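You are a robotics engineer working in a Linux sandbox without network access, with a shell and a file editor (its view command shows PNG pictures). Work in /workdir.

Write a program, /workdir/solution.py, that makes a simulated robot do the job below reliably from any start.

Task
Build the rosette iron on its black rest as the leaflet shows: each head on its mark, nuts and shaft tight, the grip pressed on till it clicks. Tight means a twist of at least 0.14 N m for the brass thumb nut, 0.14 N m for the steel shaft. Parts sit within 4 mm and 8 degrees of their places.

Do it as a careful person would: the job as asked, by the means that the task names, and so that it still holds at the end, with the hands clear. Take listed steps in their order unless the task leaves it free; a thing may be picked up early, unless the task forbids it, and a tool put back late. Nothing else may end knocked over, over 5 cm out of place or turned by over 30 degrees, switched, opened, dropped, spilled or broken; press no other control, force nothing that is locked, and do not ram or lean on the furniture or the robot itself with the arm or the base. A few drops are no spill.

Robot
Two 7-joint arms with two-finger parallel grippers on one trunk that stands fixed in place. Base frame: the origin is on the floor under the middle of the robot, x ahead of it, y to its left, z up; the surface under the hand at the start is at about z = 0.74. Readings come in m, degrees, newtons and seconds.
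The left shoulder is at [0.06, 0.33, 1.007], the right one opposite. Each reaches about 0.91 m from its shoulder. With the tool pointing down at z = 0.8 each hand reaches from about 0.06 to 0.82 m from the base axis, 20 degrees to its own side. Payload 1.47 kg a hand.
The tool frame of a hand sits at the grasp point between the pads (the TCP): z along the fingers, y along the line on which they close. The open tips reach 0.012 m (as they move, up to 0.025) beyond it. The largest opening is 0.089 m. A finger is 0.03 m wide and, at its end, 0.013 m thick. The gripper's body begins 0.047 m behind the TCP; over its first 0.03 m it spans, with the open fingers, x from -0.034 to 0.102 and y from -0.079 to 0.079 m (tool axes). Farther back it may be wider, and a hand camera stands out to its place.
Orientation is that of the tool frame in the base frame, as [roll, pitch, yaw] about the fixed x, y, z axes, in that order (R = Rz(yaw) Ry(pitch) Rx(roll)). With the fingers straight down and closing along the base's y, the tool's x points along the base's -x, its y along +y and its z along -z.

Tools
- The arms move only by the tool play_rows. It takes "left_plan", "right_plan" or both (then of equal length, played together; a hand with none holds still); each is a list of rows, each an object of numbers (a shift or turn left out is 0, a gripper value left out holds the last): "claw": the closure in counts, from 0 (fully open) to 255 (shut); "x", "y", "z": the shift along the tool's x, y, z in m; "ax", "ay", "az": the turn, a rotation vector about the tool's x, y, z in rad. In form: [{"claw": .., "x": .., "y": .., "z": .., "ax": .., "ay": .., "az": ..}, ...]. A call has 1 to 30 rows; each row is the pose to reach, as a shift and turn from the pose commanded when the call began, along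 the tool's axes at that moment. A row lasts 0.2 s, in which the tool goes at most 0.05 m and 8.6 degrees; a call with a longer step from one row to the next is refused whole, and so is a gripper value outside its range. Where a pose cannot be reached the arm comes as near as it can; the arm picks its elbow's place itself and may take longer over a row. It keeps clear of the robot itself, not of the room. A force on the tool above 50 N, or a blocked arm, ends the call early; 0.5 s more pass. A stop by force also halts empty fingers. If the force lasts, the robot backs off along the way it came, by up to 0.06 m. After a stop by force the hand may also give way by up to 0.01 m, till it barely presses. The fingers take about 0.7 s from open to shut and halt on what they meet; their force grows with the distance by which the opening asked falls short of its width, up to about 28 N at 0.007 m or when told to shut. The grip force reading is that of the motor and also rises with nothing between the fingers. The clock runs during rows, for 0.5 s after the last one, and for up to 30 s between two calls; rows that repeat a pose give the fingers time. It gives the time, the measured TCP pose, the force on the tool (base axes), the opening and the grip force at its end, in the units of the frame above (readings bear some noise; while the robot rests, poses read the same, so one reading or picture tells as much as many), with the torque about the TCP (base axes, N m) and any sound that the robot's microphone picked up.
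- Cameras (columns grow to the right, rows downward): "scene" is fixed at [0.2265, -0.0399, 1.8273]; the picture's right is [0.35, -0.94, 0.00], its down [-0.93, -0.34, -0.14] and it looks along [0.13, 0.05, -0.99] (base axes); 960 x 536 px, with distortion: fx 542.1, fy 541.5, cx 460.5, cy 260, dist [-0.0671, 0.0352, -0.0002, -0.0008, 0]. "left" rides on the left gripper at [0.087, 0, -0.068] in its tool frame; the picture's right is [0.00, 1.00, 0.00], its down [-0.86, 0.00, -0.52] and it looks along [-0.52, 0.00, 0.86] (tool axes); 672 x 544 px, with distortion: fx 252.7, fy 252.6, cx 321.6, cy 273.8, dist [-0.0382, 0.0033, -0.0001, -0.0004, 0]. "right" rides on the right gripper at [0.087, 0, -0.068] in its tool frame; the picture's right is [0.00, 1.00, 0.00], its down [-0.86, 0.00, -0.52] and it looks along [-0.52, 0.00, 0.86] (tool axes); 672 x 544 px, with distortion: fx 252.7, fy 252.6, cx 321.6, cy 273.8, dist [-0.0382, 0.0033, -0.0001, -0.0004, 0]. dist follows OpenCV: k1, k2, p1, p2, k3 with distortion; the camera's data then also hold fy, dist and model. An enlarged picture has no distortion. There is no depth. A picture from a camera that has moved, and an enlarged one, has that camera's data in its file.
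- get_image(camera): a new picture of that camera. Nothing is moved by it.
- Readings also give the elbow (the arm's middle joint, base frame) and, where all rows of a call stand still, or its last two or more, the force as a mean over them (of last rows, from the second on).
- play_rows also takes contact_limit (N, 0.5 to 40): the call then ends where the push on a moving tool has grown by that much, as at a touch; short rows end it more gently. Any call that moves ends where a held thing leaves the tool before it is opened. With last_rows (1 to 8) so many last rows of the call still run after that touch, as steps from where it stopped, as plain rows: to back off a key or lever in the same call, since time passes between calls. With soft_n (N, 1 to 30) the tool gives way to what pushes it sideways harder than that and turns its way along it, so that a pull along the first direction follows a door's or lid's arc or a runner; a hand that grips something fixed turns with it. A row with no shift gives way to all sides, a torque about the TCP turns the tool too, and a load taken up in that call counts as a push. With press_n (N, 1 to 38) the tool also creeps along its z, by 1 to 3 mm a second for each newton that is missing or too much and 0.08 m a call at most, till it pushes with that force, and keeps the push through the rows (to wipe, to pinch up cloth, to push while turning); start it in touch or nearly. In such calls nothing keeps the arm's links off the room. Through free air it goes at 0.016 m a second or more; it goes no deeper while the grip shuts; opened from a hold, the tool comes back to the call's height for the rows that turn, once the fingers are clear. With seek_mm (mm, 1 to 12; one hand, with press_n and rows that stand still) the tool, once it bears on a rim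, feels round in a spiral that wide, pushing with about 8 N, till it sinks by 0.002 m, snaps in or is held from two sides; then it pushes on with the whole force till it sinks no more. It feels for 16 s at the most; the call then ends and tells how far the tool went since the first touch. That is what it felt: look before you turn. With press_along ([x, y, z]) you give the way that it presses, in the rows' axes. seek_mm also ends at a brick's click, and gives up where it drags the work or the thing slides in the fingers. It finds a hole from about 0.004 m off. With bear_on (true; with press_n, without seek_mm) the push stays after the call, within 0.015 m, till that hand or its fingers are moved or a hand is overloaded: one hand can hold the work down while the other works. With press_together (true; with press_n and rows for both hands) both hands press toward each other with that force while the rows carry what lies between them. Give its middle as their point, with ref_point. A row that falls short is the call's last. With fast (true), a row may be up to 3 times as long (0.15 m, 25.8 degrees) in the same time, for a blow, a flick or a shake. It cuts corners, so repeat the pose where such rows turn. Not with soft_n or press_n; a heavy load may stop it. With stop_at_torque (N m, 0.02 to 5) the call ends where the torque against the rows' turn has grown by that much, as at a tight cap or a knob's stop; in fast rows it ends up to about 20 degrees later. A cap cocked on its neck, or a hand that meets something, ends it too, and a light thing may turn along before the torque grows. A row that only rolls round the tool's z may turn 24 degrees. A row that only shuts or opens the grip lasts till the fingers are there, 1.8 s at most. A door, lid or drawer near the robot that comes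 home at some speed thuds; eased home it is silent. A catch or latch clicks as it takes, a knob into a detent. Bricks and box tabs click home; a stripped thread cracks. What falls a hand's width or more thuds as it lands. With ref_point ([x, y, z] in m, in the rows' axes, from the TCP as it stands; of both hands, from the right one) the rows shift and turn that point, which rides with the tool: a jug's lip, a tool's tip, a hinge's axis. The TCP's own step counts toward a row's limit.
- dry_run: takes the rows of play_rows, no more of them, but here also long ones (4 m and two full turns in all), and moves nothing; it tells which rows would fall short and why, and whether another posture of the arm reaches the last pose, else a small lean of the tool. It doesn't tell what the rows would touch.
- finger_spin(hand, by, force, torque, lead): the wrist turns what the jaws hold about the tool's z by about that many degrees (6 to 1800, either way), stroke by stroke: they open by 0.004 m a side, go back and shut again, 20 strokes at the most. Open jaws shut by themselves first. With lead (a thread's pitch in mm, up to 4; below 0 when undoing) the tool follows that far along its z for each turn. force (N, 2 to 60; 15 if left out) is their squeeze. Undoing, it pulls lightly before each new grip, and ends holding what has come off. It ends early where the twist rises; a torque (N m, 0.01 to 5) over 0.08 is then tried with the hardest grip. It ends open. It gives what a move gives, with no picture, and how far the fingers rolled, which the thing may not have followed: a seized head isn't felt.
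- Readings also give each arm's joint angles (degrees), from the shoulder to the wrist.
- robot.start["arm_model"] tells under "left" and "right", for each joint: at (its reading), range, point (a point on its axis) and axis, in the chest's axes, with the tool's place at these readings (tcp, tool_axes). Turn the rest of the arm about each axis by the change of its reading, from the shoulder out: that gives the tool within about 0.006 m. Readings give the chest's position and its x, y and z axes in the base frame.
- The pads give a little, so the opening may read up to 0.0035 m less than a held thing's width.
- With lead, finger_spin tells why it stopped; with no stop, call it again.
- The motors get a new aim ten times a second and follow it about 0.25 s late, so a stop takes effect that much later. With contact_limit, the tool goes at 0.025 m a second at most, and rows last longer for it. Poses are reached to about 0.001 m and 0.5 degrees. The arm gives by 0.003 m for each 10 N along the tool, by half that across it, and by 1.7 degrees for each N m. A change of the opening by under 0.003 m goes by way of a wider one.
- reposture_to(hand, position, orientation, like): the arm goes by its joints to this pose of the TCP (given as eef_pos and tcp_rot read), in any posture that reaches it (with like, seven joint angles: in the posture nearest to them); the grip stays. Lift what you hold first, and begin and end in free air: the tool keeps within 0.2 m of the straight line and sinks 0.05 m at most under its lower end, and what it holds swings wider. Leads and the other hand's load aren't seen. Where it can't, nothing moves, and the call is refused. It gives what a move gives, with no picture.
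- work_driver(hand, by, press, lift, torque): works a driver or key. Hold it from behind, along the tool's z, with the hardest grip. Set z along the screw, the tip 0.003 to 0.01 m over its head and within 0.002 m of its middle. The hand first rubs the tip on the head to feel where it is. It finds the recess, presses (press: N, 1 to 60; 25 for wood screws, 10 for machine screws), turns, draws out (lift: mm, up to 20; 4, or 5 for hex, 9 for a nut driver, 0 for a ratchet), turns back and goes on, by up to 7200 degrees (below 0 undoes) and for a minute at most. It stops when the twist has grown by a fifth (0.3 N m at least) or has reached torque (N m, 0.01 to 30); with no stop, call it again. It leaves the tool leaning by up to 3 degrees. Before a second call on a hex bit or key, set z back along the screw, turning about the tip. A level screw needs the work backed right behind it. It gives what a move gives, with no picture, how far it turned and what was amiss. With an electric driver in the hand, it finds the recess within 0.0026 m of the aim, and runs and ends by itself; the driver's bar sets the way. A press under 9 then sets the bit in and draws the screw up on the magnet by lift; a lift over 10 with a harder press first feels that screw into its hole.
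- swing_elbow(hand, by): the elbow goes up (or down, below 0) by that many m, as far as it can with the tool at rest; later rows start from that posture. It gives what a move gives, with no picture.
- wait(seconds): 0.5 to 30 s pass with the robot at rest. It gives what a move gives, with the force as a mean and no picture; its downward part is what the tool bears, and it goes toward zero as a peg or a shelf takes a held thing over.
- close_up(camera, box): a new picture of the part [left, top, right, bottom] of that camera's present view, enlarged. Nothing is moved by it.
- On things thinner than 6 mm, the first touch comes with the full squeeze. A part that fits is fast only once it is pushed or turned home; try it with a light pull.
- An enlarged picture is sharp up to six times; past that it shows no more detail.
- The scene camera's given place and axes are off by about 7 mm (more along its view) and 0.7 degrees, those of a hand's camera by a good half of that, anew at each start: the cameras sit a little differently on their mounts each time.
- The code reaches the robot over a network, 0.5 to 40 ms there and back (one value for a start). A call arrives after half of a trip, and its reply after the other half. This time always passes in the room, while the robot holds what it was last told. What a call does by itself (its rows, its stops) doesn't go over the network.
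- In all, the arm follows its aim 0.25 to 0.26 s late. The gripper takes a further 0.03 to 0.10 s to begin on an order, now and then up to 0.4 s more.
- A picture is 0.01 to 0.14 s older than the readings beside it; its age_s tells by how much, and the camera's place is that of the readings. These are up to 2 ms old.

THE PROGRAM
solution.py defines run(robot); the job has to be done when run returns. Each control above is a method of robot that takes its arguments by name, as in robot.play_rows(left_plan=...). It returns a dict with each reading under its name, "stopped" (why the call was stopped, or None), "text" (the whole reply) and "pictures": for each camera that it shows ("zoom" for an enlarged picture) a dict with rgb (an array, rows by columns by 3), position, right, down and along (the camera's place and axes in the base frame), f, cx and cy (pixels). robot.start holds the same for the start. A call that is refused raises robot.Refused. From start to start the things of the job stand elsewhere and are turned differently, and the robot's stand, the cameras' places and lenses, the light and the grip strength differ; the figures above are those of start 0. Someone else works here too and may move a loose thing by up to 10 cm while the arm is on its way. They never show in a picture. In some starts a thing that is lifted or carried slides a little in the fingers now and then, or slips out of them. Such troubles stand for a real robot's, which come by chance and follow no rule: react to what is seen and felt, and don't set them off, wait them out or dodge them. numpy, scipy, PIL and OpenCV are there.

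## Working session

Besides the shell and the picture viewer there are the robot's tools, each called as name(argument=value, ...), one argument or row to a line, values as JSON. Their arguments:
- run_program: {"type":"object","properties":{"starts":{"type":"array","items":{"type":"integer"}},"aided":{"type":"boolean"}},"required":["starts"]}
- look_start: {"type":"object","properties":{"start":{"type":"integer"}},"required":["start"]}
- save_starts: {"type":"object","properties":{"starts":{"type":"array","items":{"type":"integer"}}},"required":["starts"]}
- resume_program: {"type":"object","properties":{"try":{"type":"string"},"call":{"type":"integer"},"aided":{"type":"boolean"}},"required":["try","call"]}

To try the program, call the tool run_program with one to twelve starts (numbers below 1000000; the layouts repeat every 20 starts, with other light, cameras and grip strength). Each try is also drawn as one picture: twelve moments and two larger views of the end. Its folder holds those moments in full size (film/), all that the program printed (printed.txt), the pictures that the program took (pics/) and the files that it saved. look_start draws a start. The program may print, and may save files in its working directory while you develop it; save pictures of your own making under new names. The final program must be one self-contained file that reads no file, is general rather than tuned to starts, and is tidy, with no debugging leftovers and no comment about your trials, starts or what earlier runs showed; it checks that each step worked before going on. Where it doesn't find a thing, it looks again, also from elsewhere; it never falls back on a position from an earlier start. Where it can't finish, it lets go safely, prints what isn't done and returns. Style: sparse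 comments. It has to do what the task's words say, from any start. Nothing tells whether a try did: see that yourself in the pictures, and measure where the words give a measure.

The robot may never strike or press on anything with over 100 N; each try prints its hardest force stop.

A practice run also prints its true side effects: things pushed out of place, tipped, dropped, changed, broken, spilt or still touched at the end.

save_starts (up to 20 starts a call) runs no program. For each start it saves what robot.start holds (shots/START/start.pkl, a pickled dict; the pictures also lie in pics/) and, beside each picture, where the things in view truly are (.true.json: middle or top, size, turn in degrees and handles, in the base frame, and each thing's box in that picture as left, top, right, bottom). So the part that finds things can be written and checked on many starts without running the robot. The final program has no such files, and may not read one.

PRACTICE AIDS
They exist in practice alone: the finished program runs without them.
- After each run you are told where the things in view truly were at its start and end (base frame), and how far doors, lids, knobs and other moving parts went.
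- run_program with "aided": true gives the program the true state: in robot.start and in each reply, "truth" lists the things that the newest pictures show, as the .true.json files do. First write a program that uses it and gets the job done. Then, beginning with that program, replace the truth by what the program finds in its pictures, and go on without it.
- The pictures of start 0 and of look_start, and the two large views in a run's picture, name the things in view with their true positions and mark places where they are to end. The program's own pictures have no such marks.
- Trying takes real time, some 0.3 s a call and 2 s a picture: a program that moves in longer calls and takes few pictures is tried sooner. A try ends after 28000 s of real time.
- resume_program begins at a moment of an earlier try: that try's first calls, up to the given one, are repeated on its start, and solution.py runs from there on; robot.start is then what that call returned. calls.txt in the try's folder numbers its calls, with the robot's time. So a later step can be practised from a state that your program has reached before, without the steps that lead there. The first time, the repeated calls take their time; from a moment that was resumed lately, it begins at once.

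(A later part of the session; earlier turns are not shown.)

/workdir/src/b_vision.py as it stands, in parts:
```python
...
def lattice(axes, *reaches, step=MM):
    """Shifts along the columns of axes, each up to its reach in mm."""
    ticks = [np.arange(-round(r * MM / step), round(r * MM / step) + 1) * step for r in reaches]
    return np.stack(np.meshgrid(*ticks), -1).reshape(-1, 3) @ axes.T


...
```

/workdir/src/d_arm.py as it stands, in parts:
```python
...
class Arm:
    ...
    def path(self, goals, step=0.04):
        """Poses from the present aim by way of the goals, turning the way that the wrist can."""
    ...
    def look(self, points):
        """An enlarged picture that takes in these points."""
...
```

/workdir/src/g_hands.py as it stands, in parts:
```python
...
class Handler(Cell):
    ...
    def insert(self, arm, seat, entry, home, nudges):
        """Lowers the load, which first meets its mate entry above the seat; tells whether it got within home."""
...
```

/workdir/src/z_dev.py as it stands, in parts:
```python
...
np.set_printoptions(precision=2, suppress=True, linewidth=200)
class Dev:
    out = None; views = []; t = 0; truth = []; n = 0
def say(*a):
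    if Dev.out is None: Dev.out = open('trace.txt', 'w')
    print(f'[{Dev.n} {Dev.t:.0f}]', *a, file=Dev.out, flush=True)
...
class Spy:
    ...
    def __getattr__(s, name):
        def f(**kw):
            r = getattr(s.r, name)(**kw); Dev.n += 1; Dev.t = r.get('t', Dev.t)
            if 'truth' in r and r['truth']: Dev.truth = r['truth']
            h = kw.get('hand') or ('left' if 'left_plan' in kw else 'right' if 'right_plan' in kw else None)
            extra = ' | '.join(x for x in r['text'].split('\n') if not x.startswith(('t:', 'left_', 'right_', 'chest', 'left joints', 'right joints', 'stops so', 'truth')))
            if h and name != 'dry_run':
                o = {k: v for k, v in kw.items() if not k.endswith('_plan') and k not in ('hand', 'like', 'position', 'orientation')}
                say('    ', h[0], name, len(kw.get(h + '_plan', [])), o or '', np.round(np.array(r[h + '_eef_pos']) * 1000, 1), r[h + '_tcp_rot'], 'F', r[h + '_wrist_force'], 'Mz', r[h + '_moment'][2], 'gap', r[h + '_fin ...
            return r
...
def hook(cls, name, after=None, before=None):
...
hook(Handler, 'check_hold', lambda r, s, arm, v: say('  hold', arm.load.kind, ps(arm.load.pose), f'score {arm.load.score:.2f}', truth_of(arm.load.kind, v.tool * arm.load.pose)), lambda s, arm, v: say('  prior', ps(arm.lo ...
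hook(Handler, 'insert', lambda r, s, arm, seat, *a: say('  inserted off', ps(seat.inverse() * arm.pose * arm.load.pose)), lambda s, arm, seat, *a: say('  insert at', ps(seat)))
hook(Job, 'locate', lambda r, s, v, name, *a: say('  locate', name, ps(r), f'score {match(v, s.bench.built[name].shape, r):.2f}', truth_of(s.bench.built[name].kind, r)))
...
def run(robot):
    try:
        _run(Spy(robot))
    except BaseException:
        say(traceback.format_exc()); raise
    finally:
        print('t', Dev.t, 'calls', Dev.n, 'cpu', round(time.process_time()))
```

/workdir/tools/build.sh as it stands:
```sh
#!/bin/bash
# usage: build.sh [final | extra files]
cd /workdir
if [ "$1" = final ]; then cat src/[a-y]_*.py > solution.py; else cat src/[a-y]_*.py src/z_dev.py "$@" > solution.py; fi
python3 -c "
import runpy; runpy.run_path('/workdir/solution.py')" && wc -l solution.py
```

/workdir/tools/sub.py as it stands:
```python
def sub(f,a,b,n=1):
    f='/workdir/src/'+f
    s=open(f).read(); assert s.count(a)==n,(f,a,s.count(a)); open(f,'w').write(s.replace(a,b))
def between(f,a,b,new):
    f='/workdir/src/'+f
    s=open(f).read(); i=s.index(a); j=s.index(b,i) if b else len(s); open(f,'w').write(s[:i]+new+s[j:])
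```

```bash
cd /workdir; python3 - <<'E'
import sys; sys.path.insert(0,'tools')
from sub import *
sub('z_dev.py',"            if 'truth' in r and","            if Dev.t > Dev.cap: raise Halt\n            if 'truth' in r and")
sub('z_dev.py',"class Dev:\n    out = None;","class Halt(BaseException): pass\nclass Dev:\n    cap = 950; out = None;")
sub('z_dev.py',"    except BaseException:\n","    except Halt:\n        print('halted')\n    except BaseException:\n")
sub('z_dev.py',"            r = getattr(s.r, name)(**kw); Dev.n += 1;","""            try: r = getattr(s.r, name)(**kw)
            except s.Refused as e: say('REFUSED', name, str(e)[:300]); raise
            Dev.n += 1;""")
sub('z_dev.py',"('hand', 'like', 'position', 'orientation')","('hand', 'like', 'position', 'orientation', 'ref_point')")
sub('z_dev.py',"say('  inserted off',","say('  inserted', r, 'off',")
E
cat > exp/x2.py <<'E'

# experiment: push and pivot while screwing
def peek(arm, p, tag):
    arm.look(np.array([*p[:2], 0.79]) + lattice(np.eye(3), 30, 30, 0, step=0.03))
    near = [t for t in Dev.truth if np.hypot(*(np.array(t['centre'][:2]) - p[:2])) < 0.015 or 'cross' in t['name']]
    say('PEEK', tag, [(t['name'].split()[-2][:5] + t['name'].split()[-1][:3], t['centre'], t['yaw'], t['tilt']) for t in near])
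K = dict(n=0, k=0)
_roll = Arm.roll
def roll(self, pivot, *a, **k):
    try:
        return _roll(self, pivot, *a, **k)
    except self.robot.Refused:
        if not np.any(pivot): raise
        return _roll(self, np.zeros(3), *a, **k)
Arm.roll = roll
def pre(self, arm, seat, name):
    h = int(self.robot.start['right_eef_pos'][0] * 1e4) + K['n']; K['n'] += 1; K['k'] = 0; K['name'] = name
    self.PUSH = (3, 6, 9, 12)[h % 4] if name != 'shaft' else (2, 5, 8)[h % 3]
    self.SNUG = 0.1 if name != 'shaft' else 0.09
    say('SCREW', name, 'push', self.PUSH, 'jaws', arm.jaws * 1e3); peek(arm, seat.p, 'start')
def post(r, self, arm, seat, name):
    peek(arm, seat.p, 'end')
hook(Job, 'screw', post, pre)
def after_stroke(r, self, arm, centre, push, width):
    K['k'] += 1
    if push == 0 or K['k'] % 3 == 0 or K['k'] > 8: peek(arm, centre, f"{K['k']} {'stop' if push == 0 else ''}")
hook(Job, 'let_up', after_stroke)
E
tools/build.sh exp/x2.py
```

```text
1597 solution.py
```

run_program(
  starts=[40,41,43,44,46,47,48,50,53,54,58,59],
  aided=true,
)

```text
start 40: the program ran to its end; ended at 827 s after 443 calls; force stops 0; side effects: none; picture: runs/014_start40/film.png
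truly, at the start (base frame, m): star head middle [0.435, 0.372, 0.773], turned -32.0 degrees; heart head middle [0.297, 0.271, 0.776], turned -48.0 degrees; wheel head middle [0.566, 0.244, 0.773], turned 146.0 degrees; flower head middle [0.591, 0.097, 0.773], turned -45.0 degrees; steel cross middle [0.425, -0.255, 0.763], turned -90.0 degrees; copper splash guard middle [0.473, -0.365, 0.753], turned 144.0 degrees; brass thumb nut middle [0.288, -0.052, 0.746], turned -12.0 degrees; brass thumb nut middle [0.323, -0.424, 0.746], turned 118.0 degrees; brass thumb nut middle [0.46, -0.145, 0.754], turned -10.0 degrees; brass thumb nut middle [0.648, -0.335, 0.746], turned 171.0 degrees; steel shaft middle [0.535, -0.243, 0.799], turned -90.0 degrees; wooden grip middle [0.574, -0.055, 0.782], turned 83.0 degrees; green drying board middle [0.435, -0.255, 0.759], turned -90.0 degrees; black iron rest middle [0.4, -0.01, 0.746], turned -90.0 degrees; green silicone mat middle [0.41, 0.225, 0.742], turned -90.0 degrees; iron leaflet middle [0.77, 0.029, 0.873], turned -83.0 degrees
truly, at the end (base frame, m): star head middle [0.362, 0.029, 0.782], turned -128.0 degrees; heart head middle [0.356, -0.048, 0.782], turned -110.0 degrees; wheel head middle [0.44, -0.049, 0.782], turned 132.0 degrees; flower head middle [0.439, 0.03, 0.782], turned -36.0 degrees; steel cross middle [0.4, -0.009, 0.81], turned -90.0 degrees; copper splash guard middle [0.401, -0.009, 0.866], turned -156.0 degrees; brass thumb nut middle [0.361, -0.049, 0.805], turned -47.0 degrees; brass thumb nut middle [0.44, -0.049, 0.805], turned 141.0 degrees; brass thumb nut middle [0.439, 0.03, 0.805], turned 27.0 degrees; brass thumb nut middle [0.36, 0.031, 0.805], turned 158.0 degrees; steel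 shaft middle [0.4, -0.009, 0.864], turned -51.0 degrees; wooden grip middle [0.4, -0.009, 0.914], turned 113.0 degrees; yellow mould pin middle [0.496, -0.506, 0.78], turned -90.0 degrees; short mould wall middle [0.422, -0.525, 0.779], turned -90.0 degrees; yellow mould pin middle [0.496, -0.555, 0.78], turned -90.0 degrees; yellow mould pin middle [0.496, -0.605, 0.78], turned -90.0 degrees
The iron is built.
t 827.5 calls 443 cpu 82

start 41: the program ran to its end; ended at 911 s after 525 calls; force stops 0; side effects: none; picture: runs/014_start41/film.png
truly, at the start (base frame, m): star head middle [0.638, 0.17, 0.773], turned 166.0 degrees; heart head middle [0.433, 0.445, 0.778], turned -95.0 degrees; wheel head middle [0.654, 0.266, 0.773], turned -11.0 degrees; flower head middle [0.635, 0.081, 0.773], turned -178.0 degrees; steel cross middle [0.484, -0.016, 0.763], turned -78.0 degrees; copper splash guard middle [0.474, -0.176, 0.753], turned 112.0 degrees; brass thumb nut middle [0.549, -0.204, 0.754], turned 149.0 degrees; brass thumb nut middle [0.385, 0.142, 0.746], turned 155.0 degrees; brass thumb nut middle [0.796, -0.11, 0.746], turned -91.0 degrees; brass thumb nut middle [0.721, -0.14, 0.746], turned 41.0 degrees; steel shaft middle [0.61, -0.081, 0.799], turned -87.0 degrees; wooden grip middle [0.678, -0.26, 0.782], turned 58.0 degrees; black iron rest middle [0.5, 0.14, 0.746], turned -90.0 degrees; green drying board middle [0.511, -0.098, 0.759], turned -87.0 degrees; short mould wall middle [0.522, -0.375, 0.779], turned -90.0 degrees; yellow mould pin middle [0.596, -0.355, 0.78], turned -90.0 degrees
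truly, at the end (base frame, m): star head middle [0.458, 0.177, 0.782], turned 151.0 degrees; heart head middle [0.454, 0.102, 0.782], turned -97.0 degrees; wheel head middle [0.539, 0.1, 0.782], turned -4.0 degrees; flower head middle [0.539, 0.18, 0.782], turned -167.0 degrees; steel cross middle [0.499, 0.14, 0.81], turned -91.0 degrees; copper splash guard middle [0.499, 0.14, 0.866], turned 141.0 degrees; brass thumb nut middle [0.459, 0.18, 0.805], turned 158.0 degrees; brass thumb nut middle [0.539, 0.18, 0.805], turned 146.0 degrees; brass thumb nut middle [0.459, 0.101, 0.805], turned -82.0 degrees; brass thumb nut middle [0.539, 0.1, 0.805], turned 35.0 degrees; steel shaft middle [0.499, 0.14, 0.864], turned -62.0 degrees; wooden grip middle [0.499, 0.14, 0.914], turned 102.0 degrees; long mould wall middle [0.42, -0.43, 0.779], turned -90.0 degrees; short mould wall middle [0.522, -0.375, 0.779], turned -90.0 degrees; long mould wall middle [0.47, -0.43, 0.779], turned -90.0 degrees; yellow mould pin middle [0.596, -0.355, 0.78], turned -90.0 degrees
the star head: the star head is not on its mark
the star head: the star head is not on its mark
The iron is built.
t 911.4 calls 525 cpu 72

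start 43: the program ran to its end; ended at 498 s after 314 calls; force stops 0; side effects: none; picture: runs/014_start43/film.png
truly, at the start (base frame, m): star head middle [0.466, 0.361, 0.778], turned 46.0 degrees; heart head middle [0.66, 0.415, 0.773], turned -162.0 degrees; wheel head middle [0.492, 0.528, 0.773], turned 123.0 degrees; flower head middle [0.348, 0.302, 0.776], turned 116.0 degrees; steel cross middle [0.475, -0.105, 0.763], turned -90.0 degrees; copper splash guard middle [0.529, -0.269, 0.745], turned 41.0 degrees; brass thumb nut middle [0.372, 0.023, 0.75], turned -178.0 degrees; brass thumb nut middle [0.429, -0.183, 0.754], turned -179.0 degrees; brass thumb nut middle [0.551, -0.185, 0.754], turned -32.0 degrees; brass thumb nut middle [0.667, -0.176, 0.746], turned -91.0 degrees; steel shaft middle [0.585, -0.093, 0.799], turned -90.0 degrees; wooden grip middle [0.587, 0.108, 0.782], turned 126.0 degrees; green drying board middle [0.485, -0.105, 0.759], turned -90.0 degrees; green silicone mat middle [0.486, 0.352, 0.742], turned -102.0 degrees; black iron rest middle [0.45, 0.14, 0.746], turned -90.0 degrees; iron leaflet middle [0.785, 0.112, 0.873], turned -85.0 degrees
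truly, at the end (base frame, m): star head middle [0.341, 0.242, 0.753], turned 118.0 degrees; heart head middle [0.66, 0.415, 0.773], turned -162.0 degrees; wheel head middle [0.49, 0.099, 0.782], turned 135.0 degrees; flower head middle [0.49, 0.18, 0.782], turned 150.0 degrees; steel cross middle [0.475, -0.105, 0.763], turned -90.0 degrees; copper splash guard middle [0.529, -0.269, 0.745], turned 41.0 degrees; brass thumb nut middle [0.372, 0.023, 0.75], turned -178.0 degrees; brass thumb nut middle [0.429, -0.183, 0.754], turned -179.0 degrees; brass thumb nut middle [0.551, -0.185, 0.754], turned -32.0 degrees; brass thumb nut middle [0.667, -0.176, 0.746], turned -91.0 degrees; steel shaft middle [0.585, -0.093, 0.799], turned -90.0 degrees; wooden grip middle [0.587, 0.108, 0.782], turned 126.0 degrees; short mould wall middle [0.472, -0.375, 0.779], turned -90.0 degrees; yellow mould pin middle [0.546, -0.356, 0.78], turned -90.0 degrees; long mould wall middle [0.42, -0.43, 0.779], turned -90.0 degrees; yellow mould pin middle [0.546, -0.405, 0.78], turned -90.0 degrees
the star head: the left arm did not get through: stopped in row 12 (left hand): the held thing left the tool; the commanded pose is now the measured one
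the star head: the star was not found
the star head: the star was not found
the star head: the star was not found
492 FAILED the star head
Not done: the star head, the heart head, the cross, the nut on the flower head, the nut on the star head, the nut on the wheel head, the nut on the heart head, the shaft, the guard, the grip
t 497.9 calls 314 cpu 116

start 44: the program ran to its end; ended at 841 s after 444 calls; force stops 0; side effects: none; picture: runs/014_start44/film.png
truly, at the start (base frame, m): star head middle [0.624, 0.196, 0.773], turned 14.0 degrees; heart head middle [0.6, 0.067, 0.773], turned -81.0 degrees; wheel head middle [0.479, 0.279, 0.778], turned 101.0 degrees; flower head middle [0.443, 0.394, 0.773], turned 30.0 degrees; steel cross middle [0.508, -0.29, 0.763], turned 87.0 degrees; copper splash guard middle [0.372, -0.248, 0.753], turned -76.0 degrees; brass thumb nut middle [0.338, -0.112, 0.746], turned 22.0 degrees; brass thumb nut middle [0.631, -0.356, 0.75], turned 91.0 degrees; brass thumb nut middle [0.677, -0.273, 0.746], turned -118.0 degrees; brass thumb nut middle [0.426, -0.407, 0.746], turned 140.0 degrees; steel shaft middle [0.585, -0.243, 0.799], turned -90.0 degrees; wooden grip middle [0.421, -0.332, 0.79], turned -155.0 degrees; green silicone mat middle [0.443, 0.216, 0.742], turned -91.0 degrees; green drying board middle [0.485, -0.255, 0.759], turned -90.0 degrees; black iron rest middle [0.45, -0.01, 0.746], turned -90.0 degrees
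truly, at the end (base frame, m): star head middle [0.411, 0.033, 0.782], turned -22.0 degrees; heart head middle [0.407, -0.048, 0.782], turned -99.0 degrees; wheel head middle [0.491, -0.049, 0.782], turned 78.0 degrees; flower head middle [0.49, 0.031, 0.782], turned 25.0 degrees; steel cross middle [0.451, -0.01, 0.81], turned 90.0 degrees; copper splash guard middle [0.451, -0.009, 0.866], turned -53.0 degrees; brass thumb nut middle [0.49, 0.031, 0.805], turned 59.0 degrees; brass thumb nut middle [0.491, -0.049, 0.805], turned 81.0 degrees; brass thumb nut middle [0.411, -0.048, 0.805], turned -38.0 degrees; brass thumb nut middle [0.411, 0.03, 0.805], turned -168.0 degrees; steel shaft middle [0.451, -0.01, 0.864], turned -46.0 degrees; wooden grip middle [0.451, -0.01, 0.914], turned -125.0 degrees; short mould wall middle [0.472, -0.525, 0.779], turned -90.0 degrees; yellow mould pin middle [0.546, -0.505, 0.78], turned -90.0 degrees; long mould wall middle [0.42, -0.58, 0.779], turned -90.0 degrees; yellow mould pin middle [0.546, -0.555, 0.78], turned -90.0 degrees
the nut on the star head: the nut is not where it was
the nut on the flower head: the nut is not where it was
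the nut on the wheel head: the right arm did not get through: it fell short
The iron is built.
t 841.4 calls 444 cpu 81

start 46: the program ran to its end; ended at 948 s after 510 calls; force stops 0; side effects: none; picture: runs/014_start46/film.png
truly, at the start (base frame, m): star head middle [0.476, 0.279, 0.778], turned -155.0 degrees; heart head middle [0.364, 0.297, 0.778], turned 35.0 degrees; wheel head middle [0.277, 0.281, 0.777], turned 67.0 degrees; flower head middle [0.535, 0.05, 0.773], turned -144.0 degrees; steel cross middle [0.382, -0.196, 0.763], turned 154.0 degrees; copper splash guard middle [0.586, -0.347, 0.749], turned 11.0 degrees; brass thumb nut middle [0.527, -0.426, 0.746], turned 77.0 degrees; brass thumb nut middle [0.582, -0.071, 0.746], turned -124.0 degrees; brass thumb nut middle [0.431, -0.418, 0.746], turned -16.0 degrees; brass thumb nut middle [0.347, -0.408, 0.746], turned 81.0 degrees; steel shaft middle [0.52, -0.219, 0.799], turned -86.0 degrees; wooden grip middle [0.431, 0.143, 0.787], turned -42.0 degrees; black iron rest middle [0.4, -0.01, 0.746], turned -90.0 degrees; green drying board middle [0.421, -0.238, 0.759], turned -86.0 degrees; iron leaflet middle [0.733, -0.037, 0.873], turned -90.0 degrees; green silicone mat middle [0.389, 0.233, 0.742], turned -85.0 degrees
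truly, at the end (base frame, m): star head middle [0.36, 0.027, 0.782], turned -169.0 degrees; heart head middle [0.355, -0.05, 0.782], turned -94.0 degrees; wheel head middle [0.439, -0.05, 0.782], turned 35.0 degrees; flower head middle [0.439, 0.03, 0.782], turned -157.0 degrees; steel cross middle [0.398, -0.011, 0.81], turned -180.0 degrees; copper splash guard middle [0.398, -0.011, 0.866], turned 56.0 degrees; brass thumb nut middle [0.439, -0.05, 0.805], turned 80.0 degrees; brass thumb nut middle [0.36, 0.029, 0.805], turned -150.0 degrees; brass thumb nut middle [0.439, 0.03, 0.805], turned 4.0 degrees; brass thumb nut middle [0.36, -0.05, 0.805], turned 106.0 degrees; steel shaft middle [0.398, -0.011, 0.864], turned -46.0 degrees; wooden grip middle [0.398, -0.011, 0.914], turned -73.0 degrees; yellow mould pin middle [0.496, -0.505, 0.78], turned -90.0 degrees; short mould wall middle [0.422, -0.525, 0.779], turned -90.0 degrees; yellow mould pin middle [0.496, -0.555, 0.78], turned -90.0 degrees; yellow mould pin middle [0.496, -0.605, 0.78], turned -90.0 degrees
the grip: the grip was not found
The iron is built.
t 948.2 calls 510 cpu 118

start 47: the program ran to its end; ended at 859 s after 475 calls; force stops 0; side effects: none; picture: runs/014_start47/film.png
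truly, at the start (base frame, m): star head middle [0.533, 0.386, 0.773], turned -126.0 degrees; heart head middle [0.674, 0.231, 0.773], turned -21.0 degrees; wheel head middle [0.385, 0.242, 0.776], turned 90.0 degrees; flower head middle [0.644, -0.016, 0.773], turned -49.0 degrees; steel cross middle [0.532, -0.187, 0.763], turned 25.0 degrees; copper splash guard middle [0.549, -0.344, 0.753], turned -73.0 degrees; brass thumb nut middle [0.372, -0.147, 0.746], turned 174.0 degrees; brass thumb nut middle [0.653, -0.288, 0.754], turned -65.0 degrees; brass thumb nut middle [0.474, -0.397, 0.746], turned 173.0 degrees; brass thumb nut middle [0.383, -0.094, 0.746], turned 137.0 degrees; steel shaft middle [0.635, -0.243, 0.799], turned -90.0 degrees; wooden grip middle [0.432, -0.247, 0.79], turned -137.0 degrees; green silicone mat middle [0.503, 0.206, 0.742], turned -92.0 degrees; green drying board middle [0.535, -0.255, 0.759], turned -90.0 degrees; black iron rest middle [0.5, -0.01, 0.746], turned -90.0 degrees; yellow mould pin middle [0.596, -0.505, 0.78], turned -90.0 degrees
truly, at the end (base frame, m): star head middle [0.461, 0.027, 0.782], turned -173.0 degrees; heart head middle [0.456, -0.05, 0.782], turned -102.0 degrees; wheel head middle [0.54, -0.05, 0.782], turned 87.0 degrees; flower head middle [0.54, 0.03, 0.782], turned -37.0 degrees; steel cross middle [0.5, -0.01, 0.81], turned 1.0 degrees; copper splash guard middle [0.501, -0.01, 0.866], turned -24.0 degrees; brass thumb nut middle [0.54, 0.03, 0.805], turned 151.0 degrees; brass thumb nut middle [0.54, -0.05, 0.805], turned 37.0 degrees; brass thumb nut middle [0.461, -0.051, 0.805], turned -172.0 degrees; brass thumb nut middle [0.46, 0.029, 0.805], turned 124.0 degrees; steel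 shaft middle [0.5, -0.01, 0.864], turned -64.0 degrees; wooden grip middle [0.5, -0.01, 0.914], turned -77.0 degrees; long mould wall middle [0.42, -0.58, 0.779], turned -90.0 degrees; short mould wall middle [0.522, -0.525, 0.779], turned -90.0 degrees; long mould wall middle [0.47, -0.58, 0.779], turned -90.0 degrees; yellow mould pin middle [0.596, -0.505, 0.78], turned -90.0 degrees
the star head: the star is not where it was
the star head: the star head is not on its mark
the star head: the star head is not on its mark
the nut on the heart head: the right hand has no room or reach there
The iron is built.
t 859.1 calls 475 cpu 70

start 48: the program ran to its end; ended at 644 s after 339 calls; force stops 0; side effects: none; picture: runs/014_start48/film.png
truly, at the start (base frame, m): star head middle [0.603, 0.116, 0.773], turned -91.0 degrees; heart head middle [0.554, 0.3, 0.778], turned 62.0 degrees; wheel head middle [0.438, 0.545, 0.773], turned -78.0 degrees; flower head middle [0.381, 0.337, 0.778], turned 123.0 degrees; steel cross middle [0.499, -0.054, 0.763], turned 85.0 degrees; copper splash guard middle [0.485, -0.24, 0.75], turned -128.0 degrees; brass thumb nut middle [0.636, -0.069, 0.746], turned 101.0 degrees; brass thumb nut middle [0.312, -0.053, 0.746], turned -177.0 degrees; brass thumb nut middle [0.333, 0.081, 0.746], turned 177.0 degrees; brass thumb nut middle [0.421, -0.226, 0.75], turned 109.0 degrees; steel shaft middle [0.585, -0.093, 0.799], turned -90.0 degrees; wooden grip middle [0.454, 0.252, 0.782], turned 59.0 degrees; yellow mould pin middle [0.546, -0.355, 0.78], turned -90.0 degrees; green drying board middle [0.485, -0.105, 0.759], turned -90.0 degrees; short mould wall middle [0.472, -0.375, 0.779], turned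 -90.0 degrees; yellow mould pin middle [0.546, -0.405, 0.78], turned -90.0 degrees
truly, at the end (base frame, m): star head middle [0.413, 0.179, 0.782], turned -101.0 degrees; heart head middle [0.405, 0.099, 0.782], turned -91.0 degrees; wheel head middle [0.49, 0.1, 0.782], turned -140.0 degrees; flower head middle [0.49, 0.179, 0.782], turned 140.0 degrees; steel cross middle [0.449, 0.14, 0.81], turned 90.0 degrees; copper splash guard middle [0.485, -0.24, 0.75], turned -128.0 degrees; brass thumb nut middle [0.49, 0.179, 0.805], turned 108.0 degrees; brass thumb nut middle [0.41, 0.18, 0.805], turned -162.0 degrees; brass thumb nut middle [0.49, 0.1, 0.805], turned 156.0 degrees; brass thumb nut middle [0.403, -0.192, 0.754], turned 96.0 degrees; steel shaft middle [0.585, -0.093, 0.799], turned -90.0 degrees; wooden grip middle [0.454, 0.252, 0.782], turned 59.0 degrees; short mould wall middle [0.472, -0.375, 0.779], turned -90.0 degrees; yellow mould pin middle [0.546, -0.355, 0.78], turned -90.0 degrees; long mould wall middle [0.42, -0.43, 0.779], turned -90.0 degrees; yellow mould pin middle [0.546, -0.405, 0.78], turned -90.0 degrees
the nut on the heart head: the right hand has no room or reach there
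the nut on the heart head: the right hand has no room or reach there
the nut on the heart head: the right hand has no room or reach there
the nut on the heart head: the right hand has no room or reach there
621 FAILED the nut on the heart head
Not done: the nut on the heart head, the shaft, the guard, the grip
t 643.7 calls 339 cpu 77

start 50: the program ran to its end; ended at 786 s after 426 calls; force stops 0; side effects: none; picture: runs/014_start50/film.png
truly, at the start (base frame, m): star head middle [0.412, 0.23, 0.778], turned -12.0 degrees; heart head middle [0.528, 0.334, 0.776], turned 132.0 degrees; wheel head middle [0.601, -0.018, 0.773], turned -112.0 degrees; flower head middle [0.396, 0.133, 0.778], turned -159.0 degrees; steel cross middle [0.438, -0.258, 0.763], turned -143.0 degrees; copper splash guard middle [0.453, -0.395, 0.753], turned -171.0 degrees; brass thumb nut middle [0.34, -0.382, 0.754], turned 165.0 degrees; brass thumb nut middle [0.519, -0.005, 0.746], turned -111.0 degrees; brass thumb nut middle [0.571, -0.109, 0.746], turned 153.0 degrees; brass thumb nut middle [0.718, -0.302, 0.746], turned 163.0 degrees; steel shaft middle [0.535, -0.293, 0.799], turned -90.0 degrees; wooden grip middle [0.28, -0.25, 0.782], turned -43.0 degrees; green silicone mat middle [0.471, 0.213, 0.742], turned -79.0 degrees; black iron rest middle [0.4, -0.06, 0.746], turned -90.0 degrees; green drying board middle [0.435, -0.305, 0.759], turned -90.0 degrees; iron leaflet middle [0.777, -0.024, 0.873], turned -86.0 degrees
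truly, at the end (base frame, m): star head middle [0.361, -0.018, 0.782], turned -23.0 degrees; heart head middle [0.355, -0.1, 0.782], turned -93.0 degrees; wheel head middle [0.44, -0.1, 0.782], turned 178.0 degrees; flower head middle [0.439, -0.021, 0.782], turned -173.0 degrees; steel cross middle [0.399, -0.061, 0.81], turned -90.0 degrees; copper splash guard middle [0.399, -0.06, 0.866], turned -112.0 degrees; brass thumb nut middle [0.44, -0.1, 0.805], turned 97.0 degrees; brass thumb nut middle [0.439, -0.021, 0.805], turned -165.0 degrees; brass thumb nut middle [0.36, -0.02, 0.805], turned 105.0 degrees; brass thumb nut middle [0.36, -0.1, 0.805], turned 52.0 degrees; steel shaft middle [0.399, -0.061, 0.864], turned -47.0 degrees; wooden grip middle [0.399, -0.061, 0.914], turned -13.0 degrees; yellow mould pin middle [0.496, -0.555, 0.78], turned -90.0 degrees; short mould wall middle [0.422, -0.575, 0.779], turned -90.0 degrees; yellow mould pin middle [0.496, -0.605, 0.78], turned -90.0 degrees; yellow mould pin middle [0.496, -0.655, 0.78], turned -90.0 degrees
The iron is built.
t 785.7 calls 426 cpu 67

start 53: the program ran to its end; ended at 888 s after 477 calls; force stops 0; side effects: none; picture: runs/014_start53/film.png
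truly, at the start (base frame, m): star head middle [0.262, 0.116, 0.773], turned 82.0 degrees; heart head middle [0.574, -0.009, 0.773], turned -142.0 degrees; wheel head middle [0.317, 0.277, 0.778], turned 175.0 degrees; flower head middle [0.459, 0.114, 0.778], turned 70.0 degrees; steel cross middle [0.461, -0.265, 0.763], turned 81.0 degrees; copper splash guard middle [0.534, -0.451, 0.753], turned 139.0 degrees; brass thumb nut middle [0.284, 0.043, 0.746], turned -131.0 degrees; brass thumb nut middle [0.572, -0.174, 0.746], turned 97.0 degrees; brass thumb nut middle [0.348, -0.437, 0.754], turned 46.0 degrees; brass thumb nut middle [0.267, -0.296, 0.746], turned -154.0 degrees; steel shaft middle [0.545, -0.328, 0.799], turned -90.0 degrees; wooden grip middle [0.358, -0.357, 0.79], turned 75.0 degrees; green silicone mat middle [0.399, 0.195, 0.742], turned -84.0 degrees; green drying board middle [0.445, -0.34, 0.759], turned -90.0 degrees; black iron rest middle [0.4, -0.06, 0.746], turned -90.0 degrees; yellow mould pin middle [0.496, -0.555, 0.78], turned -90.0 degrees
truly, at the end (base frame, m): star head middle [0.36, -0.018, 0.782], turned 50.0 degrees; heart head middle [0.357, -0.095, 0.782], turned -126.0 degrees; wheel head middle [0.44, -0.099, 0.782], turned 129.0 degrees; flower head middle [0.441, -0.019, 0.782], turned 89.0 degrees; steel cross middle [0.401, -0.059, 0.81], turned 89.0 degrees; copper splash guard middle [0.402, -0.059, 0.866], turned -161.0 degrees; brass thumb nut middle [0.362, -0.019, 0.805], turned -137.0 degrees; brass thumb nut middle [0.361, -0.098, 0.805], turned 42.0 degrees; brass thumb nut middle [0.44, -0.099, 0.805], turned 97.0 degrees; brass thumb nut middle [0.441, -0.019, 0.805], turned -143.0 degrees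; steel shaft middle [0.401, -0.059, 0.864], turned -49.0 degrees; wooden grip middle [0.401, -0.059, 0.914], turned 120.0 degrees; yellow mould pin middle [0.496, -0.555, 0.78], turned -90.0 degrees; short mould wall middle [0.422, -0.575, 0.779], turned -90.0 degrees; yellow mould pin middle [0.496, -0.605, 0.78], turned -90.0 degrees; yellow mould pin middle [0.496, -0.655, 0.78], turned -90.0 degrees
the flower head: the flower does not lie in the fingers as it was taken
the flower head: the flower is not where it was
the heart head: the heart is not where it was
the nut on the flower head: the right hand has no room or reach there
the nut on the wheel head: the right hand has no room or reach there
The iron is built.
t 888.0 calls 477 cpu 96

start 54: the program ran to its end; ended at 678 s after 392 calls; force stops 0; side effects: none; picture: runs/014_start54/film.png
truly, at the start (base frame, m): star head middle [0.659, 0.193, 0.773], turned -45.0 degrees; heart head middle [0.54, 0.26, 0.777], turned 100.0 degrees; wheel head middle [0.399, 0.411, 0.778], turned 77.0 degrees; flower head middle [0.363, 0.217, 0.773], turned 101.0 degrees; steel cross middle [0.557, -0.081, 0.763], turned 178.0 degrees; copper splash guard middle [0.616, -0.321, 0.745], turned 145.0 degrees; brass thumb nut middle [0.677, -0.025, 0.746], turned -105.0 degrees; brass thumb nut middle [0.467, -0.312, 0.746], turned 22.0 degrees; brass thumb nut middle [0.596, -0.224, 0.754], turned 132.0 degrees; brass thumb nut middle [0.383, 0.003, 0.746], turned 100.0 degrees; steel shaft middle [0.635, -0.143, 0.799], turned -90.0 degrees; wooden grip middle [0.658, 0.048, 0.782], turned 140.0 degrees; green silicone mat middle [0.507, 0.362, 0.742], turned -87.0 degrees; black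 iron rest middle [0.5, 0.09, 0.746], turned -90.0 degrees; green drying board middle [0.535, -0.155, 0.759], turned -90.0 degrees
truly, at the end (base frame, m): star head middle [0.463, 0.13, 0.782], turned -100.0 degrees; heart head middle [0.455, 0.051, 0.782], turned -90.0 degrees; wheel head middle [0.541, 0.051, 0.782], turned 42.0 degrees; flower head middle [0.54, 0.13, 0.782], turned 136.0 degrees; steel cross middle [0.5, 0.09, 0.81], turned -179.0 degrees; copper splash guard middle [0.616, -0.321, 0.745], turned 145.0 degrees; brass thumb nut middle [0.541, 0.051, 0.805], turned -80.0 degrees; brass thumb nut middle [0.461, 0.13, 0.805], turned 37.0 degrees; brass thumb nut middle [0.596, -0.224, 0.754], turned 132.0 degrees; brass thumb nut middle [0.54, 0.13, 0.805], turned 127.0 degrees; steel shaft middle [0.635, -0.143, 0.799], turned -90.0 degrees; wooden grip middle [0.658, 0.048, 0.782], turned 140.0 degrees; long mould wall middle [0.42, -0.48, 0.779], turned -90.0 degrees; short mould wall middle [0.522, -0.425, 0.779], turned -90.0 degrees; long mould wall middle [0.47, -0.48, 0.779], turned -90.0 degrees; yellow mould pin middle [0.596, -0.405, 0.78], turned -90.0 degrees
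the nut on the flower head: the nut is not where it was
the nut on the wheel head: the right hand has no room or reach there
the nut on the heart head: the right hand has no room or reach there
the nut on the heart head: the right hand has no room or reach there
the nut on the heart head: the right hand has no room or reach there
the nut on the heart head: the left hand has no room or reach there
672 FAILED the nut on the heart head
Not done: the nut on the heart head, the shaft, the guard, the grip
t 677.8 calls 392 cpu 76

start 58: the program ran to its end; ended at 871 s after 465 calls; force stops 0; side effects: none; picture: runs/014_start58/film.png
truly, at the start (base frame, m): star head middle [0.316, 0.136, 0.778], turned -73.0 degrees; heart head middle [0.449, 0.328, 0.773], turned -1.0 degrees; wheel head middle [0.596, 0.232, 0.773], turned 72.0 degrees; flower head middle [0.562, 0.06, 0.773], turned 91.0 degrees; steel cross middle [0.481, -0.227, 0.763], turned 102.0 degrees; copper splash guard middle [0.617, -0.416, 0.75], turned 85.0 degrees; brass thumb nut middle [0.562, -0.01, 0.746], turned 105.0 degrees; brass thumb nut middle [0.346, -0.419, 0.754], turned 104.0 degrees; brass thumb nut middle [0.624, -0.347, 0.749], turned -66.0 degrees; brass thumb nut middle [0.392, -0.412, 0.754], turned 149.0 degrees; steel shaft middle [0.574, -0.289, 0.799], turned -89.0 degrees; wooden grip middle [0.464, -0.381, 0.79], turned -173.0 degrees; green silicone mat middle [0.385, 0.154, 0.742], turned -100.0 degrees; black iron rest middle [0.4, -0.06, 0.746], turned -90.0 degrees; green drying board middle [0.474, -0.303, 0.759], turned -89.0 degrees; yellow mould pin middle [0.496, -0.555, 0.78], turned -90.0 degrees
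truly, at the end (base frame, m): star head middle [0.362, -0.021, 0.782], turned -94.0 degrees; heart head middle [0.355, -0.1, 0.782], turned -95.0 degrees; wheel head middle [0.44, -0.099, 0.782], turned 42.0 degrees; flower head middle [0.44, -0.02, 0.782], turned 68.0 degrees; steel cross middle [0.399, -0.061, 0.81], turned 91.0 degrees; copper splash guard middle [0.399, -0.062, 0.866], turned 145.0 degrees; brass thumb nut middle [0.44, -0.02, 0.805], turned 62.0 degrees; brass thumb nut middle [0.44, -0.099, 0.805], turned 174.0 degrees; brass thumb nut middle [0.36, -0.1, 0.805], turned 21.0 degrees; brass thumb nut middle [0.36, -0.021, 0.805], turned -83.0 degrees; steel shaft middle [0.399, -0.061, 0.864], turned -48.0 degrees; wooden grip middle [0.399, -0.061, 0.914], turned -128.0 degrees; yellow mould pin middle [0.496, -0.555, 0.78], turned -90.0 degrees; short mould wall middle [0.422, -0.575, 0.779], turned -90.0 degrees; yellow mould pin middle [0.496, -0.605, 0.78], turned -90.0 degrees; yellow mould pin middle [0.496, -0.655, 0.78], turned -90.0 degrees
the nut on the star head: the nut is not where it was
The iron is built.
t 871.1 calls 465 cpu 81

start 59: the program ran to its end; ended at 953 s after 509 calls; force stops 1, the hardest at 50 N; side effects: none; picture: runs/014_start59/film.png
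truly, at the start (base frame, m): star head middle [0.416, 0.263, 0.778], turned -104.0 degrees; heart head middle [0.514, 0.233, 0.773], turned 161.0 degrees; wheel head middle [0.366, 0.482, 0.777], turned 130.0 degrees; flower head middle [0.561, 0.143, 0.773], turned 161.0 degrees; steel cross middle [0.356, -0.283, 0.762], turned 84.0 degrees; copper splash guard middle [0.45, -0.083, 0.753], turned -47.0 degrees; brass thumb nut middle [0.565, 0.07, 0.746], turned -22.0 degrees; brass thumb nut middle [0.569, -0.006, 0.746], turned 86.0 degrees; brass thumb nut middle [0.281, 0.041, 0.746], turned 169.0 degrees; brass thumb nut middle [0.582, -0.119, 0.75], turned 53.0 degrees; steel shaft middle [0.535, -0.143, 0.799], turned -90.0 degrees; wooden grip middle [0.517, 0.069, 0.782], turned -70.0 degrees; green drying board middle [0.435, -0.155, 0.759], turned -90.0 degrees; green silicone mat middle [0.417, 0.354, 0.742], turned -109.0 degrees; black iron rest middle [0.4, 0.09, 0.746], turned -90.0 degrees; yellow mould pin middle [0.496, -0.406, 0.78], turned -90.0 degrees
truly, at the end (base frame, m): star head middle [0.363, 0.129, 0.782], turned -89.0 degrees; heart head middle [0.356, 0.052, 0.782], turned -100.0 degrees; wheel head middle [0.441, 0.05, 0.782], turned 90.0 degrees; flower head middle [0.44, 0.131, 0.782], turned 148.0 degrees; steel cross middle [0.4, 0.09, 0.81], turned 90.0 degrees; copper splash guard middle [0.45, -0.083, 0.753], turned -47.0 degrees; brass thumb nut middle [0.361, 0.129, 0.805], turned 155.0 degrees; brass thumb nut middle [0.44, 0.131, 0.805], turned 112.0 degrees; brass thumb nut middle [0.361, 0.051, 0.805], turned 155.0 degrees; brass thumb nut middle [0.441, 0.05, 0.805], turned -119.0 degrees; steel shaft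 middle [0.535, -0.144, 0.799], turned -105.0 degrees; wooden grip middle [0.517, 0.069, 0.782], turned -70.0 degrees; green drying board middle [0.435, -0.155, 0.759], turned -90.0 degrees; green silicone mat middle [0.417, 0.354, 0.742], turned -109.0 degrees; yellow mould pin middle [0.496, -0.406, 0.78], turned -90.0 degrees; short mould wall middle [0.422, -0.425, 0.779], turned -90.0 degrees
the cross: the right arm did not get through: stopped in row 7 (right hand): the held thing left the tool; the commanded pose is now the measured one
the nut on the star head: the left arm did not get through: stopped in row 8 (left hand): the held thing left the tool; the commanded pose is now the measured one
the nut on the star head: the left arm did not get through: stopped in row 10 (left hand): the held thing left the tool; the commanded pose is now the measured one
the nut on the wheel head: the right arm did not get through: stopped in row 15 (right hand): the force on the tool passed its limit at 50 N (the readings are from after the stop); the commanded pose is now the measured one
the nut on the wheel head: the right arm did not get through: stopped in row 7 (right hand): the held thing left the tool; the commanded pose is now the measured one
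the nut on the wheel head: the nut did not go home
the shaft: the right arm did not get through: stopped in row 7 (right hand): the held thing left the tool; the commanded pose is now the measured one
halted
t 953.0 calls 509 cpu 96
```

```bash
cd /workdir; cat > tools/scr.py <<'E'
import re,sys,glob
import numpy as np
rows=[]
for f in sorted(glob.glob(f'/workdir/runs/{sys.argv[1]}_*/trace.txt')):
    cur=None
    for l in open(f):
        m=re.search(r'SCREW (.*) push (\S+) jaws \[.*?\s+(\S+)\s+\S+\s*\](.*)',l)
        if m: cur=dict(run=f.split('/')[-2][9:],name=m[1],push=float(m[2]),dy=float(m[3]),yaw=[],st=[],x=m[4].strip()); rows.append(cur); continue
        if cur is None: continue
        m=re.search(r'PEEK (.*?) (\[.*)',l)
        if m:
            T=eval(m[2]); h=[t for t in T if t[0].endswith('hea')]
            if cur['name']=='shaft': h=[t for t in T if t[0].endswith('cro')]
            n=[t for t in T if t[0].endswith('nut' if cur['name']!='shaft' else 'sha')]
            if h: cur['yaw'].append((m[1],h[0][2],n[0][2] if n else 0))
            if m[1]=='end': cur=None
            continue
        m=re.search(r"\s([lr]) play_rows (\d+) \{.*'stop_at_torque': ([\d.]+).*?\} \[(.*?)\] .* F \[(.*?)\] Mz (\S+) gap (\S+)(.*)",l)
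        if m:
            s=re.search(r'stopped in row (\d+)',m[8]); F=eval(m[5]); cur['hand']=m[1]
            cur['st'].append((float(m[3]),int(s[1]) if s else 0,float(m[6]),F[2],np.hypot(*F[:2])))
w=lambda a:int((a+180)%360-180)
for r in sorted(rows,key=lambda r:(r['name']=='shaft',r['push'])):
    y0=r['yaw'][0][1]
    print(r['run'],r['name'][:5].ljust(5),r.get('hand'),'P',int(r['push']),'dy%5.1f'%r['dy'],r['x'],'| head',' '.join(f"{t.replace('stop','s').replace(' ','')}:{w(y-y0)}" for t,y,n in r['yaw'][1:-1]),'| Fz',' '.join(f'{s[3]:.0f}' for s in r['st'][:-3]),'| Fl %.1f'%np.mean([s[4] for s in r['st'][:-3]] or [0]),'|',' '.join(f'{s[1]}:{s[2]:.2f}/{s[3]:.0f}' for s in r['st'][-3:]))
E
python3 tools/scr.py 014; grep -h REFUSED runs/014*/trace.txt | cut -c1-200 | sort | uniq -c | head -3
```

```text
40 star  r P 3 dy  0.5  | head 3:-16 6:-34 8s:-37 9s:-37 10s:-37 | Fz 2 3 3 3 4 3 3 | Fl 1.3 | 10:-0.12/2 13:-0.17/1 12:-0.10/1
41 star  r P 3 dy  0.3  | head 3:-15 6:-36 8s:-46 9s:-47 10s:-47 | Fz 3 3 3 2 2 4 0 | Fl 1.7 | 10:0.00/-0 11:-0.06/-0 12:-0.08/0
44 wheel r P 3 dy  0.3  | head 3:-3 6:-11 8s:-12 9s:-12 10s:-12 | Fz 3 2 3 4 3 2 2 | Fl 2.1 | 9:-0.08/1 13:-0.09/1 12:-0.09/0
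46 flowe r P 3 dy  0.3  | head 3:-4 6:-7 8s:-6 9s:-7 10s:-7 | Fz 3 4 3 3 3 2 3 | Fl 1.4 | 8:-0.07/1 13:-0.03/1 12:-0.12/1
47 heart r P 3 dy  0.1  | head 3:-7 6:-11 8s:-11 9s:-13 10s:-12 | Fz 3 3 3 2 3 3 2 | Fl 1.3 | 9:-0.06/1 13:-0.06/1 12:-0.11/1
50 wheel r P 3 dy -0.1  | head 3:-12 6:-46 8s:-47 9s:-48 10s:-48 | Fz 3 -1 4 2 2 -0 3 | Fl 1.4 | 10:0.01/0 12:-0.09/0 12:0.00/-0
53 heart r P 3 dy  0.2  | head 3:-13 6:-29 8s:-34 9s:-34 10s:-35 | Fz 4 6 5 2 3 4 3 | Fl 2.1 | 10:-0.07/-0 12:-0.11/0 12:-0.10/0
58 flowe l P 3 dy -0.2  | head 3:-6 6:-15 8s:-21 9s:-23 10s:-21 | Fz 3 2 3 1 3 2 4 | Fl 1.8 | 9:-0.11/-1 13:0.02/1 12:-0.04/-0
59 wheel l P 3 dy  0.6  | head 3:0 6:0 9:0 10:0 11:0 12:0 13:0 14:0 15:0 16:0 | Fz 2 4 1 3 2 3 0 3 3 4 3 2 -0 | Fl 1.1 | 0:0.03/4 0:-0.03/1 0:0.00/2
40 wheel r P 6 dy  0.5  | head 3:-2 6:-4 8s:-4 9s:-4 10s:-5 | Fz 5 4 4 4 5 4 3 | Fl 1.7 | 8:-0.10/-0 14:-0.03/0 12:-0.11/1
41 wheel r P 6 dy  0.4  | head 3:-2 6:-3 8s:-3 9s:-3 10s:-4 | Fz 4 4 2 6 6 2 2 | Fl 2.4 | 8:-0.07/-0 14:-0.08/0 12:-0.12/-0
44 star  r P 6 dy  0.2  | head 3:-2 6:-3 8s:-3 9s:-3 10s:-4 | Fz 4 4 2 4 3 4 4 | Fl 2.0 | 8:-0.03/0 11:-0.08/1 12:-0.04/0
46 star  r P 6 dy  0.4  | head 3:-2 6:-6 8s:-6 9s:-7 10s:-7 | Fz 4 4 4 6 5 5 5 | Fl 2.5 | 8:-0.10/0 13:-0.06/1 12:-0.07/1
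47 wheel r P 6 dy  0.1  | head 3:0 6:0 8s:-1 9s:-2 10s:-2 | Fz 4 4 3 3 4 3 2 | Fl 2.4 | 8:0.07/1 11:-0.12/1 12:-0.02/0
48 flowe r P 6 dy  0.2  | head 3:-2 6:-3 8s:-8 9s:-10 10s:-10 | Fz 3 3 3 3 3 5 2 | Fl 2.4 | 10:-0.12/1 13:-0.06/1 12:0.00/1
50 heart r P 6 dy -0.1  | head 3:-1 6:-4 8s:-2 9s:-3 10s:-3 | Fz 3 6 3 4 3 4 5 | Fl 1.7 | 9:-0.05/-0 12:0.01/-0 12:-0.11/1
53 wheel r P 6 dy  0.2  | head 3:-3 6:-3 8s:-4 9s:-4 10s:-4 | Fz 4 2 3 4 4 3 4 | Fl 1.9 | 8:-0.03/1 14:-0.17/0 12:-0.11/1
54 flowe l P 6 dy  0.5  | head 3:-2 6:-13 8s:-13 9s:-14 10s:-13 | Fz 4 2 3 2 5 4 5 | Fl 1.7 | 9:-0.03/0 18:0.01/1 12:-0.02/0
58 star  r P 6 dy -0.1  | head 3:-2 6:-4 8s:-3 9s:-4 10s:-5 | Fz 5 3 5 2 6 4 3 | Fl 1.9 | 9:-0.10/0 13:-0.07/0 12:-0.02/0
59 star  l P 6 dy  0.7  | head 3:0 6:0 9:0 10:0 11:0 12:0 13:0 14:0 15:-1 16:-1 | Fz 4 4 4 4 4 4 3 3 3 3 4 3 3 | Fl 1.1 | 0:-0.01/3 0:0.02/4 0:-0.01/2
40 heart r P 9 dy  0.5  | head 3:-6 6:-18 8s:-18 9s:-18 10s:-18 | Fz 8 5 5 6 8 8 6 | Fl 3.4 | 9:-0.07/0 13:-0.13/-1 12:-0.11/0
41 heart r P 9 dy  0.4  | head 3:-1 6:-2 8s:-2 9s:-3 10s:-3 | Fz 5 3 4 6 6 7 6 | Fl 2.8 | 9:-0.08/0 12:-0.05/0 12:-0.11/-0
44 flowe l P 9 dy  0.2  | head 3:-1 6:-4 8s:-4 9s:-5 10s:-5 | Fz 4 3 6 7 7 6 5 | Fl 3.3 | 8:-0.09/-0 14:-0.06/1 12:-0.09/0
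46 wheel r P 9 dy  0.4  | head 3:-2 6:-3 8s:-8 9s:-9 10s:-9 | Fz 3 6 7 4 6 7 6 | Fl 3.2 | 8:0.00/1 9:0.01/-0 11:-0.08/0
47 star  l P 9 dy -0.2  | head 3:-6 6:-9 8s:-10 9s:-11 10s:-11 | Fz 6 4 7 6 5 4 6 | Fl 1.8 | 9:-0.06/1 14:-0.05/0 12:0.02/1
48 star  r P 9 dy  0.2  | head 3:-7 6:-9 8s:-11 9:-11 10s:-11 | Fz 2 4 4 4 5 5 3 | Fl 2.5 | 9:-0.04/1 0:0.08/3 12:-0.04/0
50 flowe l P 9 dy  0.1  | head 3:-5 6:-15 8s:-23 9s:-24 10s:-24 | Fz 5 6 3 5 5 7 5 | Fl 2.4 | 9:-0.02/1 9:-0.05/1 11:-0.04/-0
53 star  l P 9 dy  0.3  | head 3:0 6:-2 8s:-2 9s:-3 10s:-3 | Fz 4 8 5 7 5 4 6 | Fl 2.8 | 8:-0.12/0 13:0.02/0 11:-0.04/-1
54 star  r P 9 dy -0.1  | head 3:-8 6:-11 8s:-10 9s:-11 10s:-10 | Fz 5 5 2 5 6 4 5 | Fl 2.4 | 8:-0.06/1 14:-0.05/2 12:-0.04/1
58 wheel r P 9 dy -0.1  | head 3:-2 6:-3 8s:-3 9s:-3 10s:-3 | Fz 6 8 3 2 7 4 2 | Fl 2.4 | 8:-0.08/3 12:-0.06/0 12:-0.07/-1
59 flowe l P 9 dy  0.6  | head 3:-1 6:-2 8s:-1 9s:-3 10s:-1 | Fz 4 5 4 7 7 7 3 | Fl 2.8 | 8:-0.07/1 13:-0.05/1 12:-0.05/0
40 flowe l P 12 dy  0.6  | head 3:-3 6:-6 8s:-5 9s:-6 10s:-6 | Fz 10 9 8 6 8 6 7 | Fl 4.2 | 8:-0.07/1 14:0.02/1 12:-0.03/1
41 flowe l P 12 dy -0.2  | head 3:-6 6:-14 8s:-15 9s:-16 10s:-16 | Fz 3 8 5 6 9 6 6 | Fl 2.2 | 9:-0.21/1 14:0.00/0 12:0.01/0
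44 heart r P 12 dy  0.2  | head 3:-3 6:-9 8s:-10 9s:-10 10s:-9 | Fz 8 6 4 4 9 8 7 | Fl 2.1 | 9:-0.01/-0 9:0.00/-0 10:-0.11/0
46 heart r P 12 dy  0.4  | head 3:-2 6:-3 8s:-2 9s:-2 10s:-2 | Fz 9 8 7 6 7 7 6 | Fl 3.7 | 8:-0.05/1 13:-0.03/1 12:-0.10/-0
47 flowe l P 12 dy -0.2  | head 3:-4 6:-6 8s:-7 9s:-7 10s:-7 | Fz 5 5 4 6 5 4 4 | Fl 1.5 | 8:-0.04/-0 10:0.02/1 10:-0.08/0
48 wheel r P 12 dy  0.2  | head 3:-2 6:-3 8s:-4 9s:-5 10s:-5 | Fz 5 4 5 4 7 7 3 | Fl 2.4 | 9:-0.02/0 14:-0.07/1 11:-0.02/0
50 star  l P 12 dy  0.1  | head 3:-3 6:-4 8s:-5 9s:-5 10s:-5 | Fz 6 8 8 5 9 7 4 | Fl 3.4 | 10:-0.02/-0 11:0.02/1 10:-0.07/0
53 flowe r P 12 dy  0.2  | head 3:0 6:-1 8s:0 9s:-1 10s:0 | Fz 6 7 7 5 8 6 6 | Fl 4.2 | 9:-0.05/0 13:-0.02/1 12:-0.04/0
54 wheel r P 12 dy -0.1  | head 3:-3 6:-3 8s:-3 9s:-3 10s:-3 | Fz 7 3 5 6 8 7 5 | Fl 3.6 | 8:0.00/-0 13:-0.08/0 12:-0.10/0
58 heart r P 12 dy -0.2  | head 3:-2 6:-3 8s:-3 9s:-3 10s:-3 | Fz 10 8 7 10 10 8 6 | Fl 3.8 | 9:-0.10/0 13:-0.07/-0 12:-0.09/1
59 heart l P 12 dy  0.6  | head 3:-4 6:-8 8s:-9 9s:-10 10s:-9 | Fz 7 8 7 6 7 8 7 | Fl 3.4 | 9:-0.04/0 14:-0.01/-0 12:-0.08/-1
46 shaft r P 2 dy  0.5  | head 3:0 5s:0 6:0 | Fz -0 3 -0 -0 | Fl 1.5 | 15:-0.01/-0 0:0.08/-0 0:0.20/3
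53 shaft r P 2 dy  0.3  | head 3:0 5s:0 6:0 | Fz 2 -0 2 3 | Fl 2.5 | 15:-0.04/-0 0:0.10/1 0:0.08/2
58 shaft r P 2 dy -0.2  | head 3:0 5s:0 6:0 | Fz 2 -1 1 -0 | Fl 2.4 | 15:-0.04/1 0:0.11/0 0:0.20/-0
44 shaft r P 5 dy  0.1  | head 3:0 5s:0 6:0 | Fz 1 2 2 4 | Fl 1.5 | 15:0.01/-0 0:0.14/3 0:0.13/2
47 shaft r P 5 dy  0.2  | head 3:0 5s:0 6:0 | Fz 3 3 4 3 | Fl 3.5 | 15:0.02/1 0:0.03/4 0:0.08/3
50 shaft r P 5 dy -0.1  | head 3:0 5s:0 6:0 | Fz 5 5 3 3 | Fl 1.9 | 15:0.05/0 0:0.13/4 0:0.13/2
40 shaft r P 8 dy  0.5  | head 3:0 5s:1 6:0 | Fz 6 5 7 6 | Fl 4.6 | 15:-0.09/-1 0:0.05/4 0:0.08/3
41 shaft r P 8 dy  0.4  | head 3:0 5s:0 6:0 | Fz 3 5 5 4 | Fl 2.9 | 15:-0.13/-0 0:0.07/2 0:0.10/3
```

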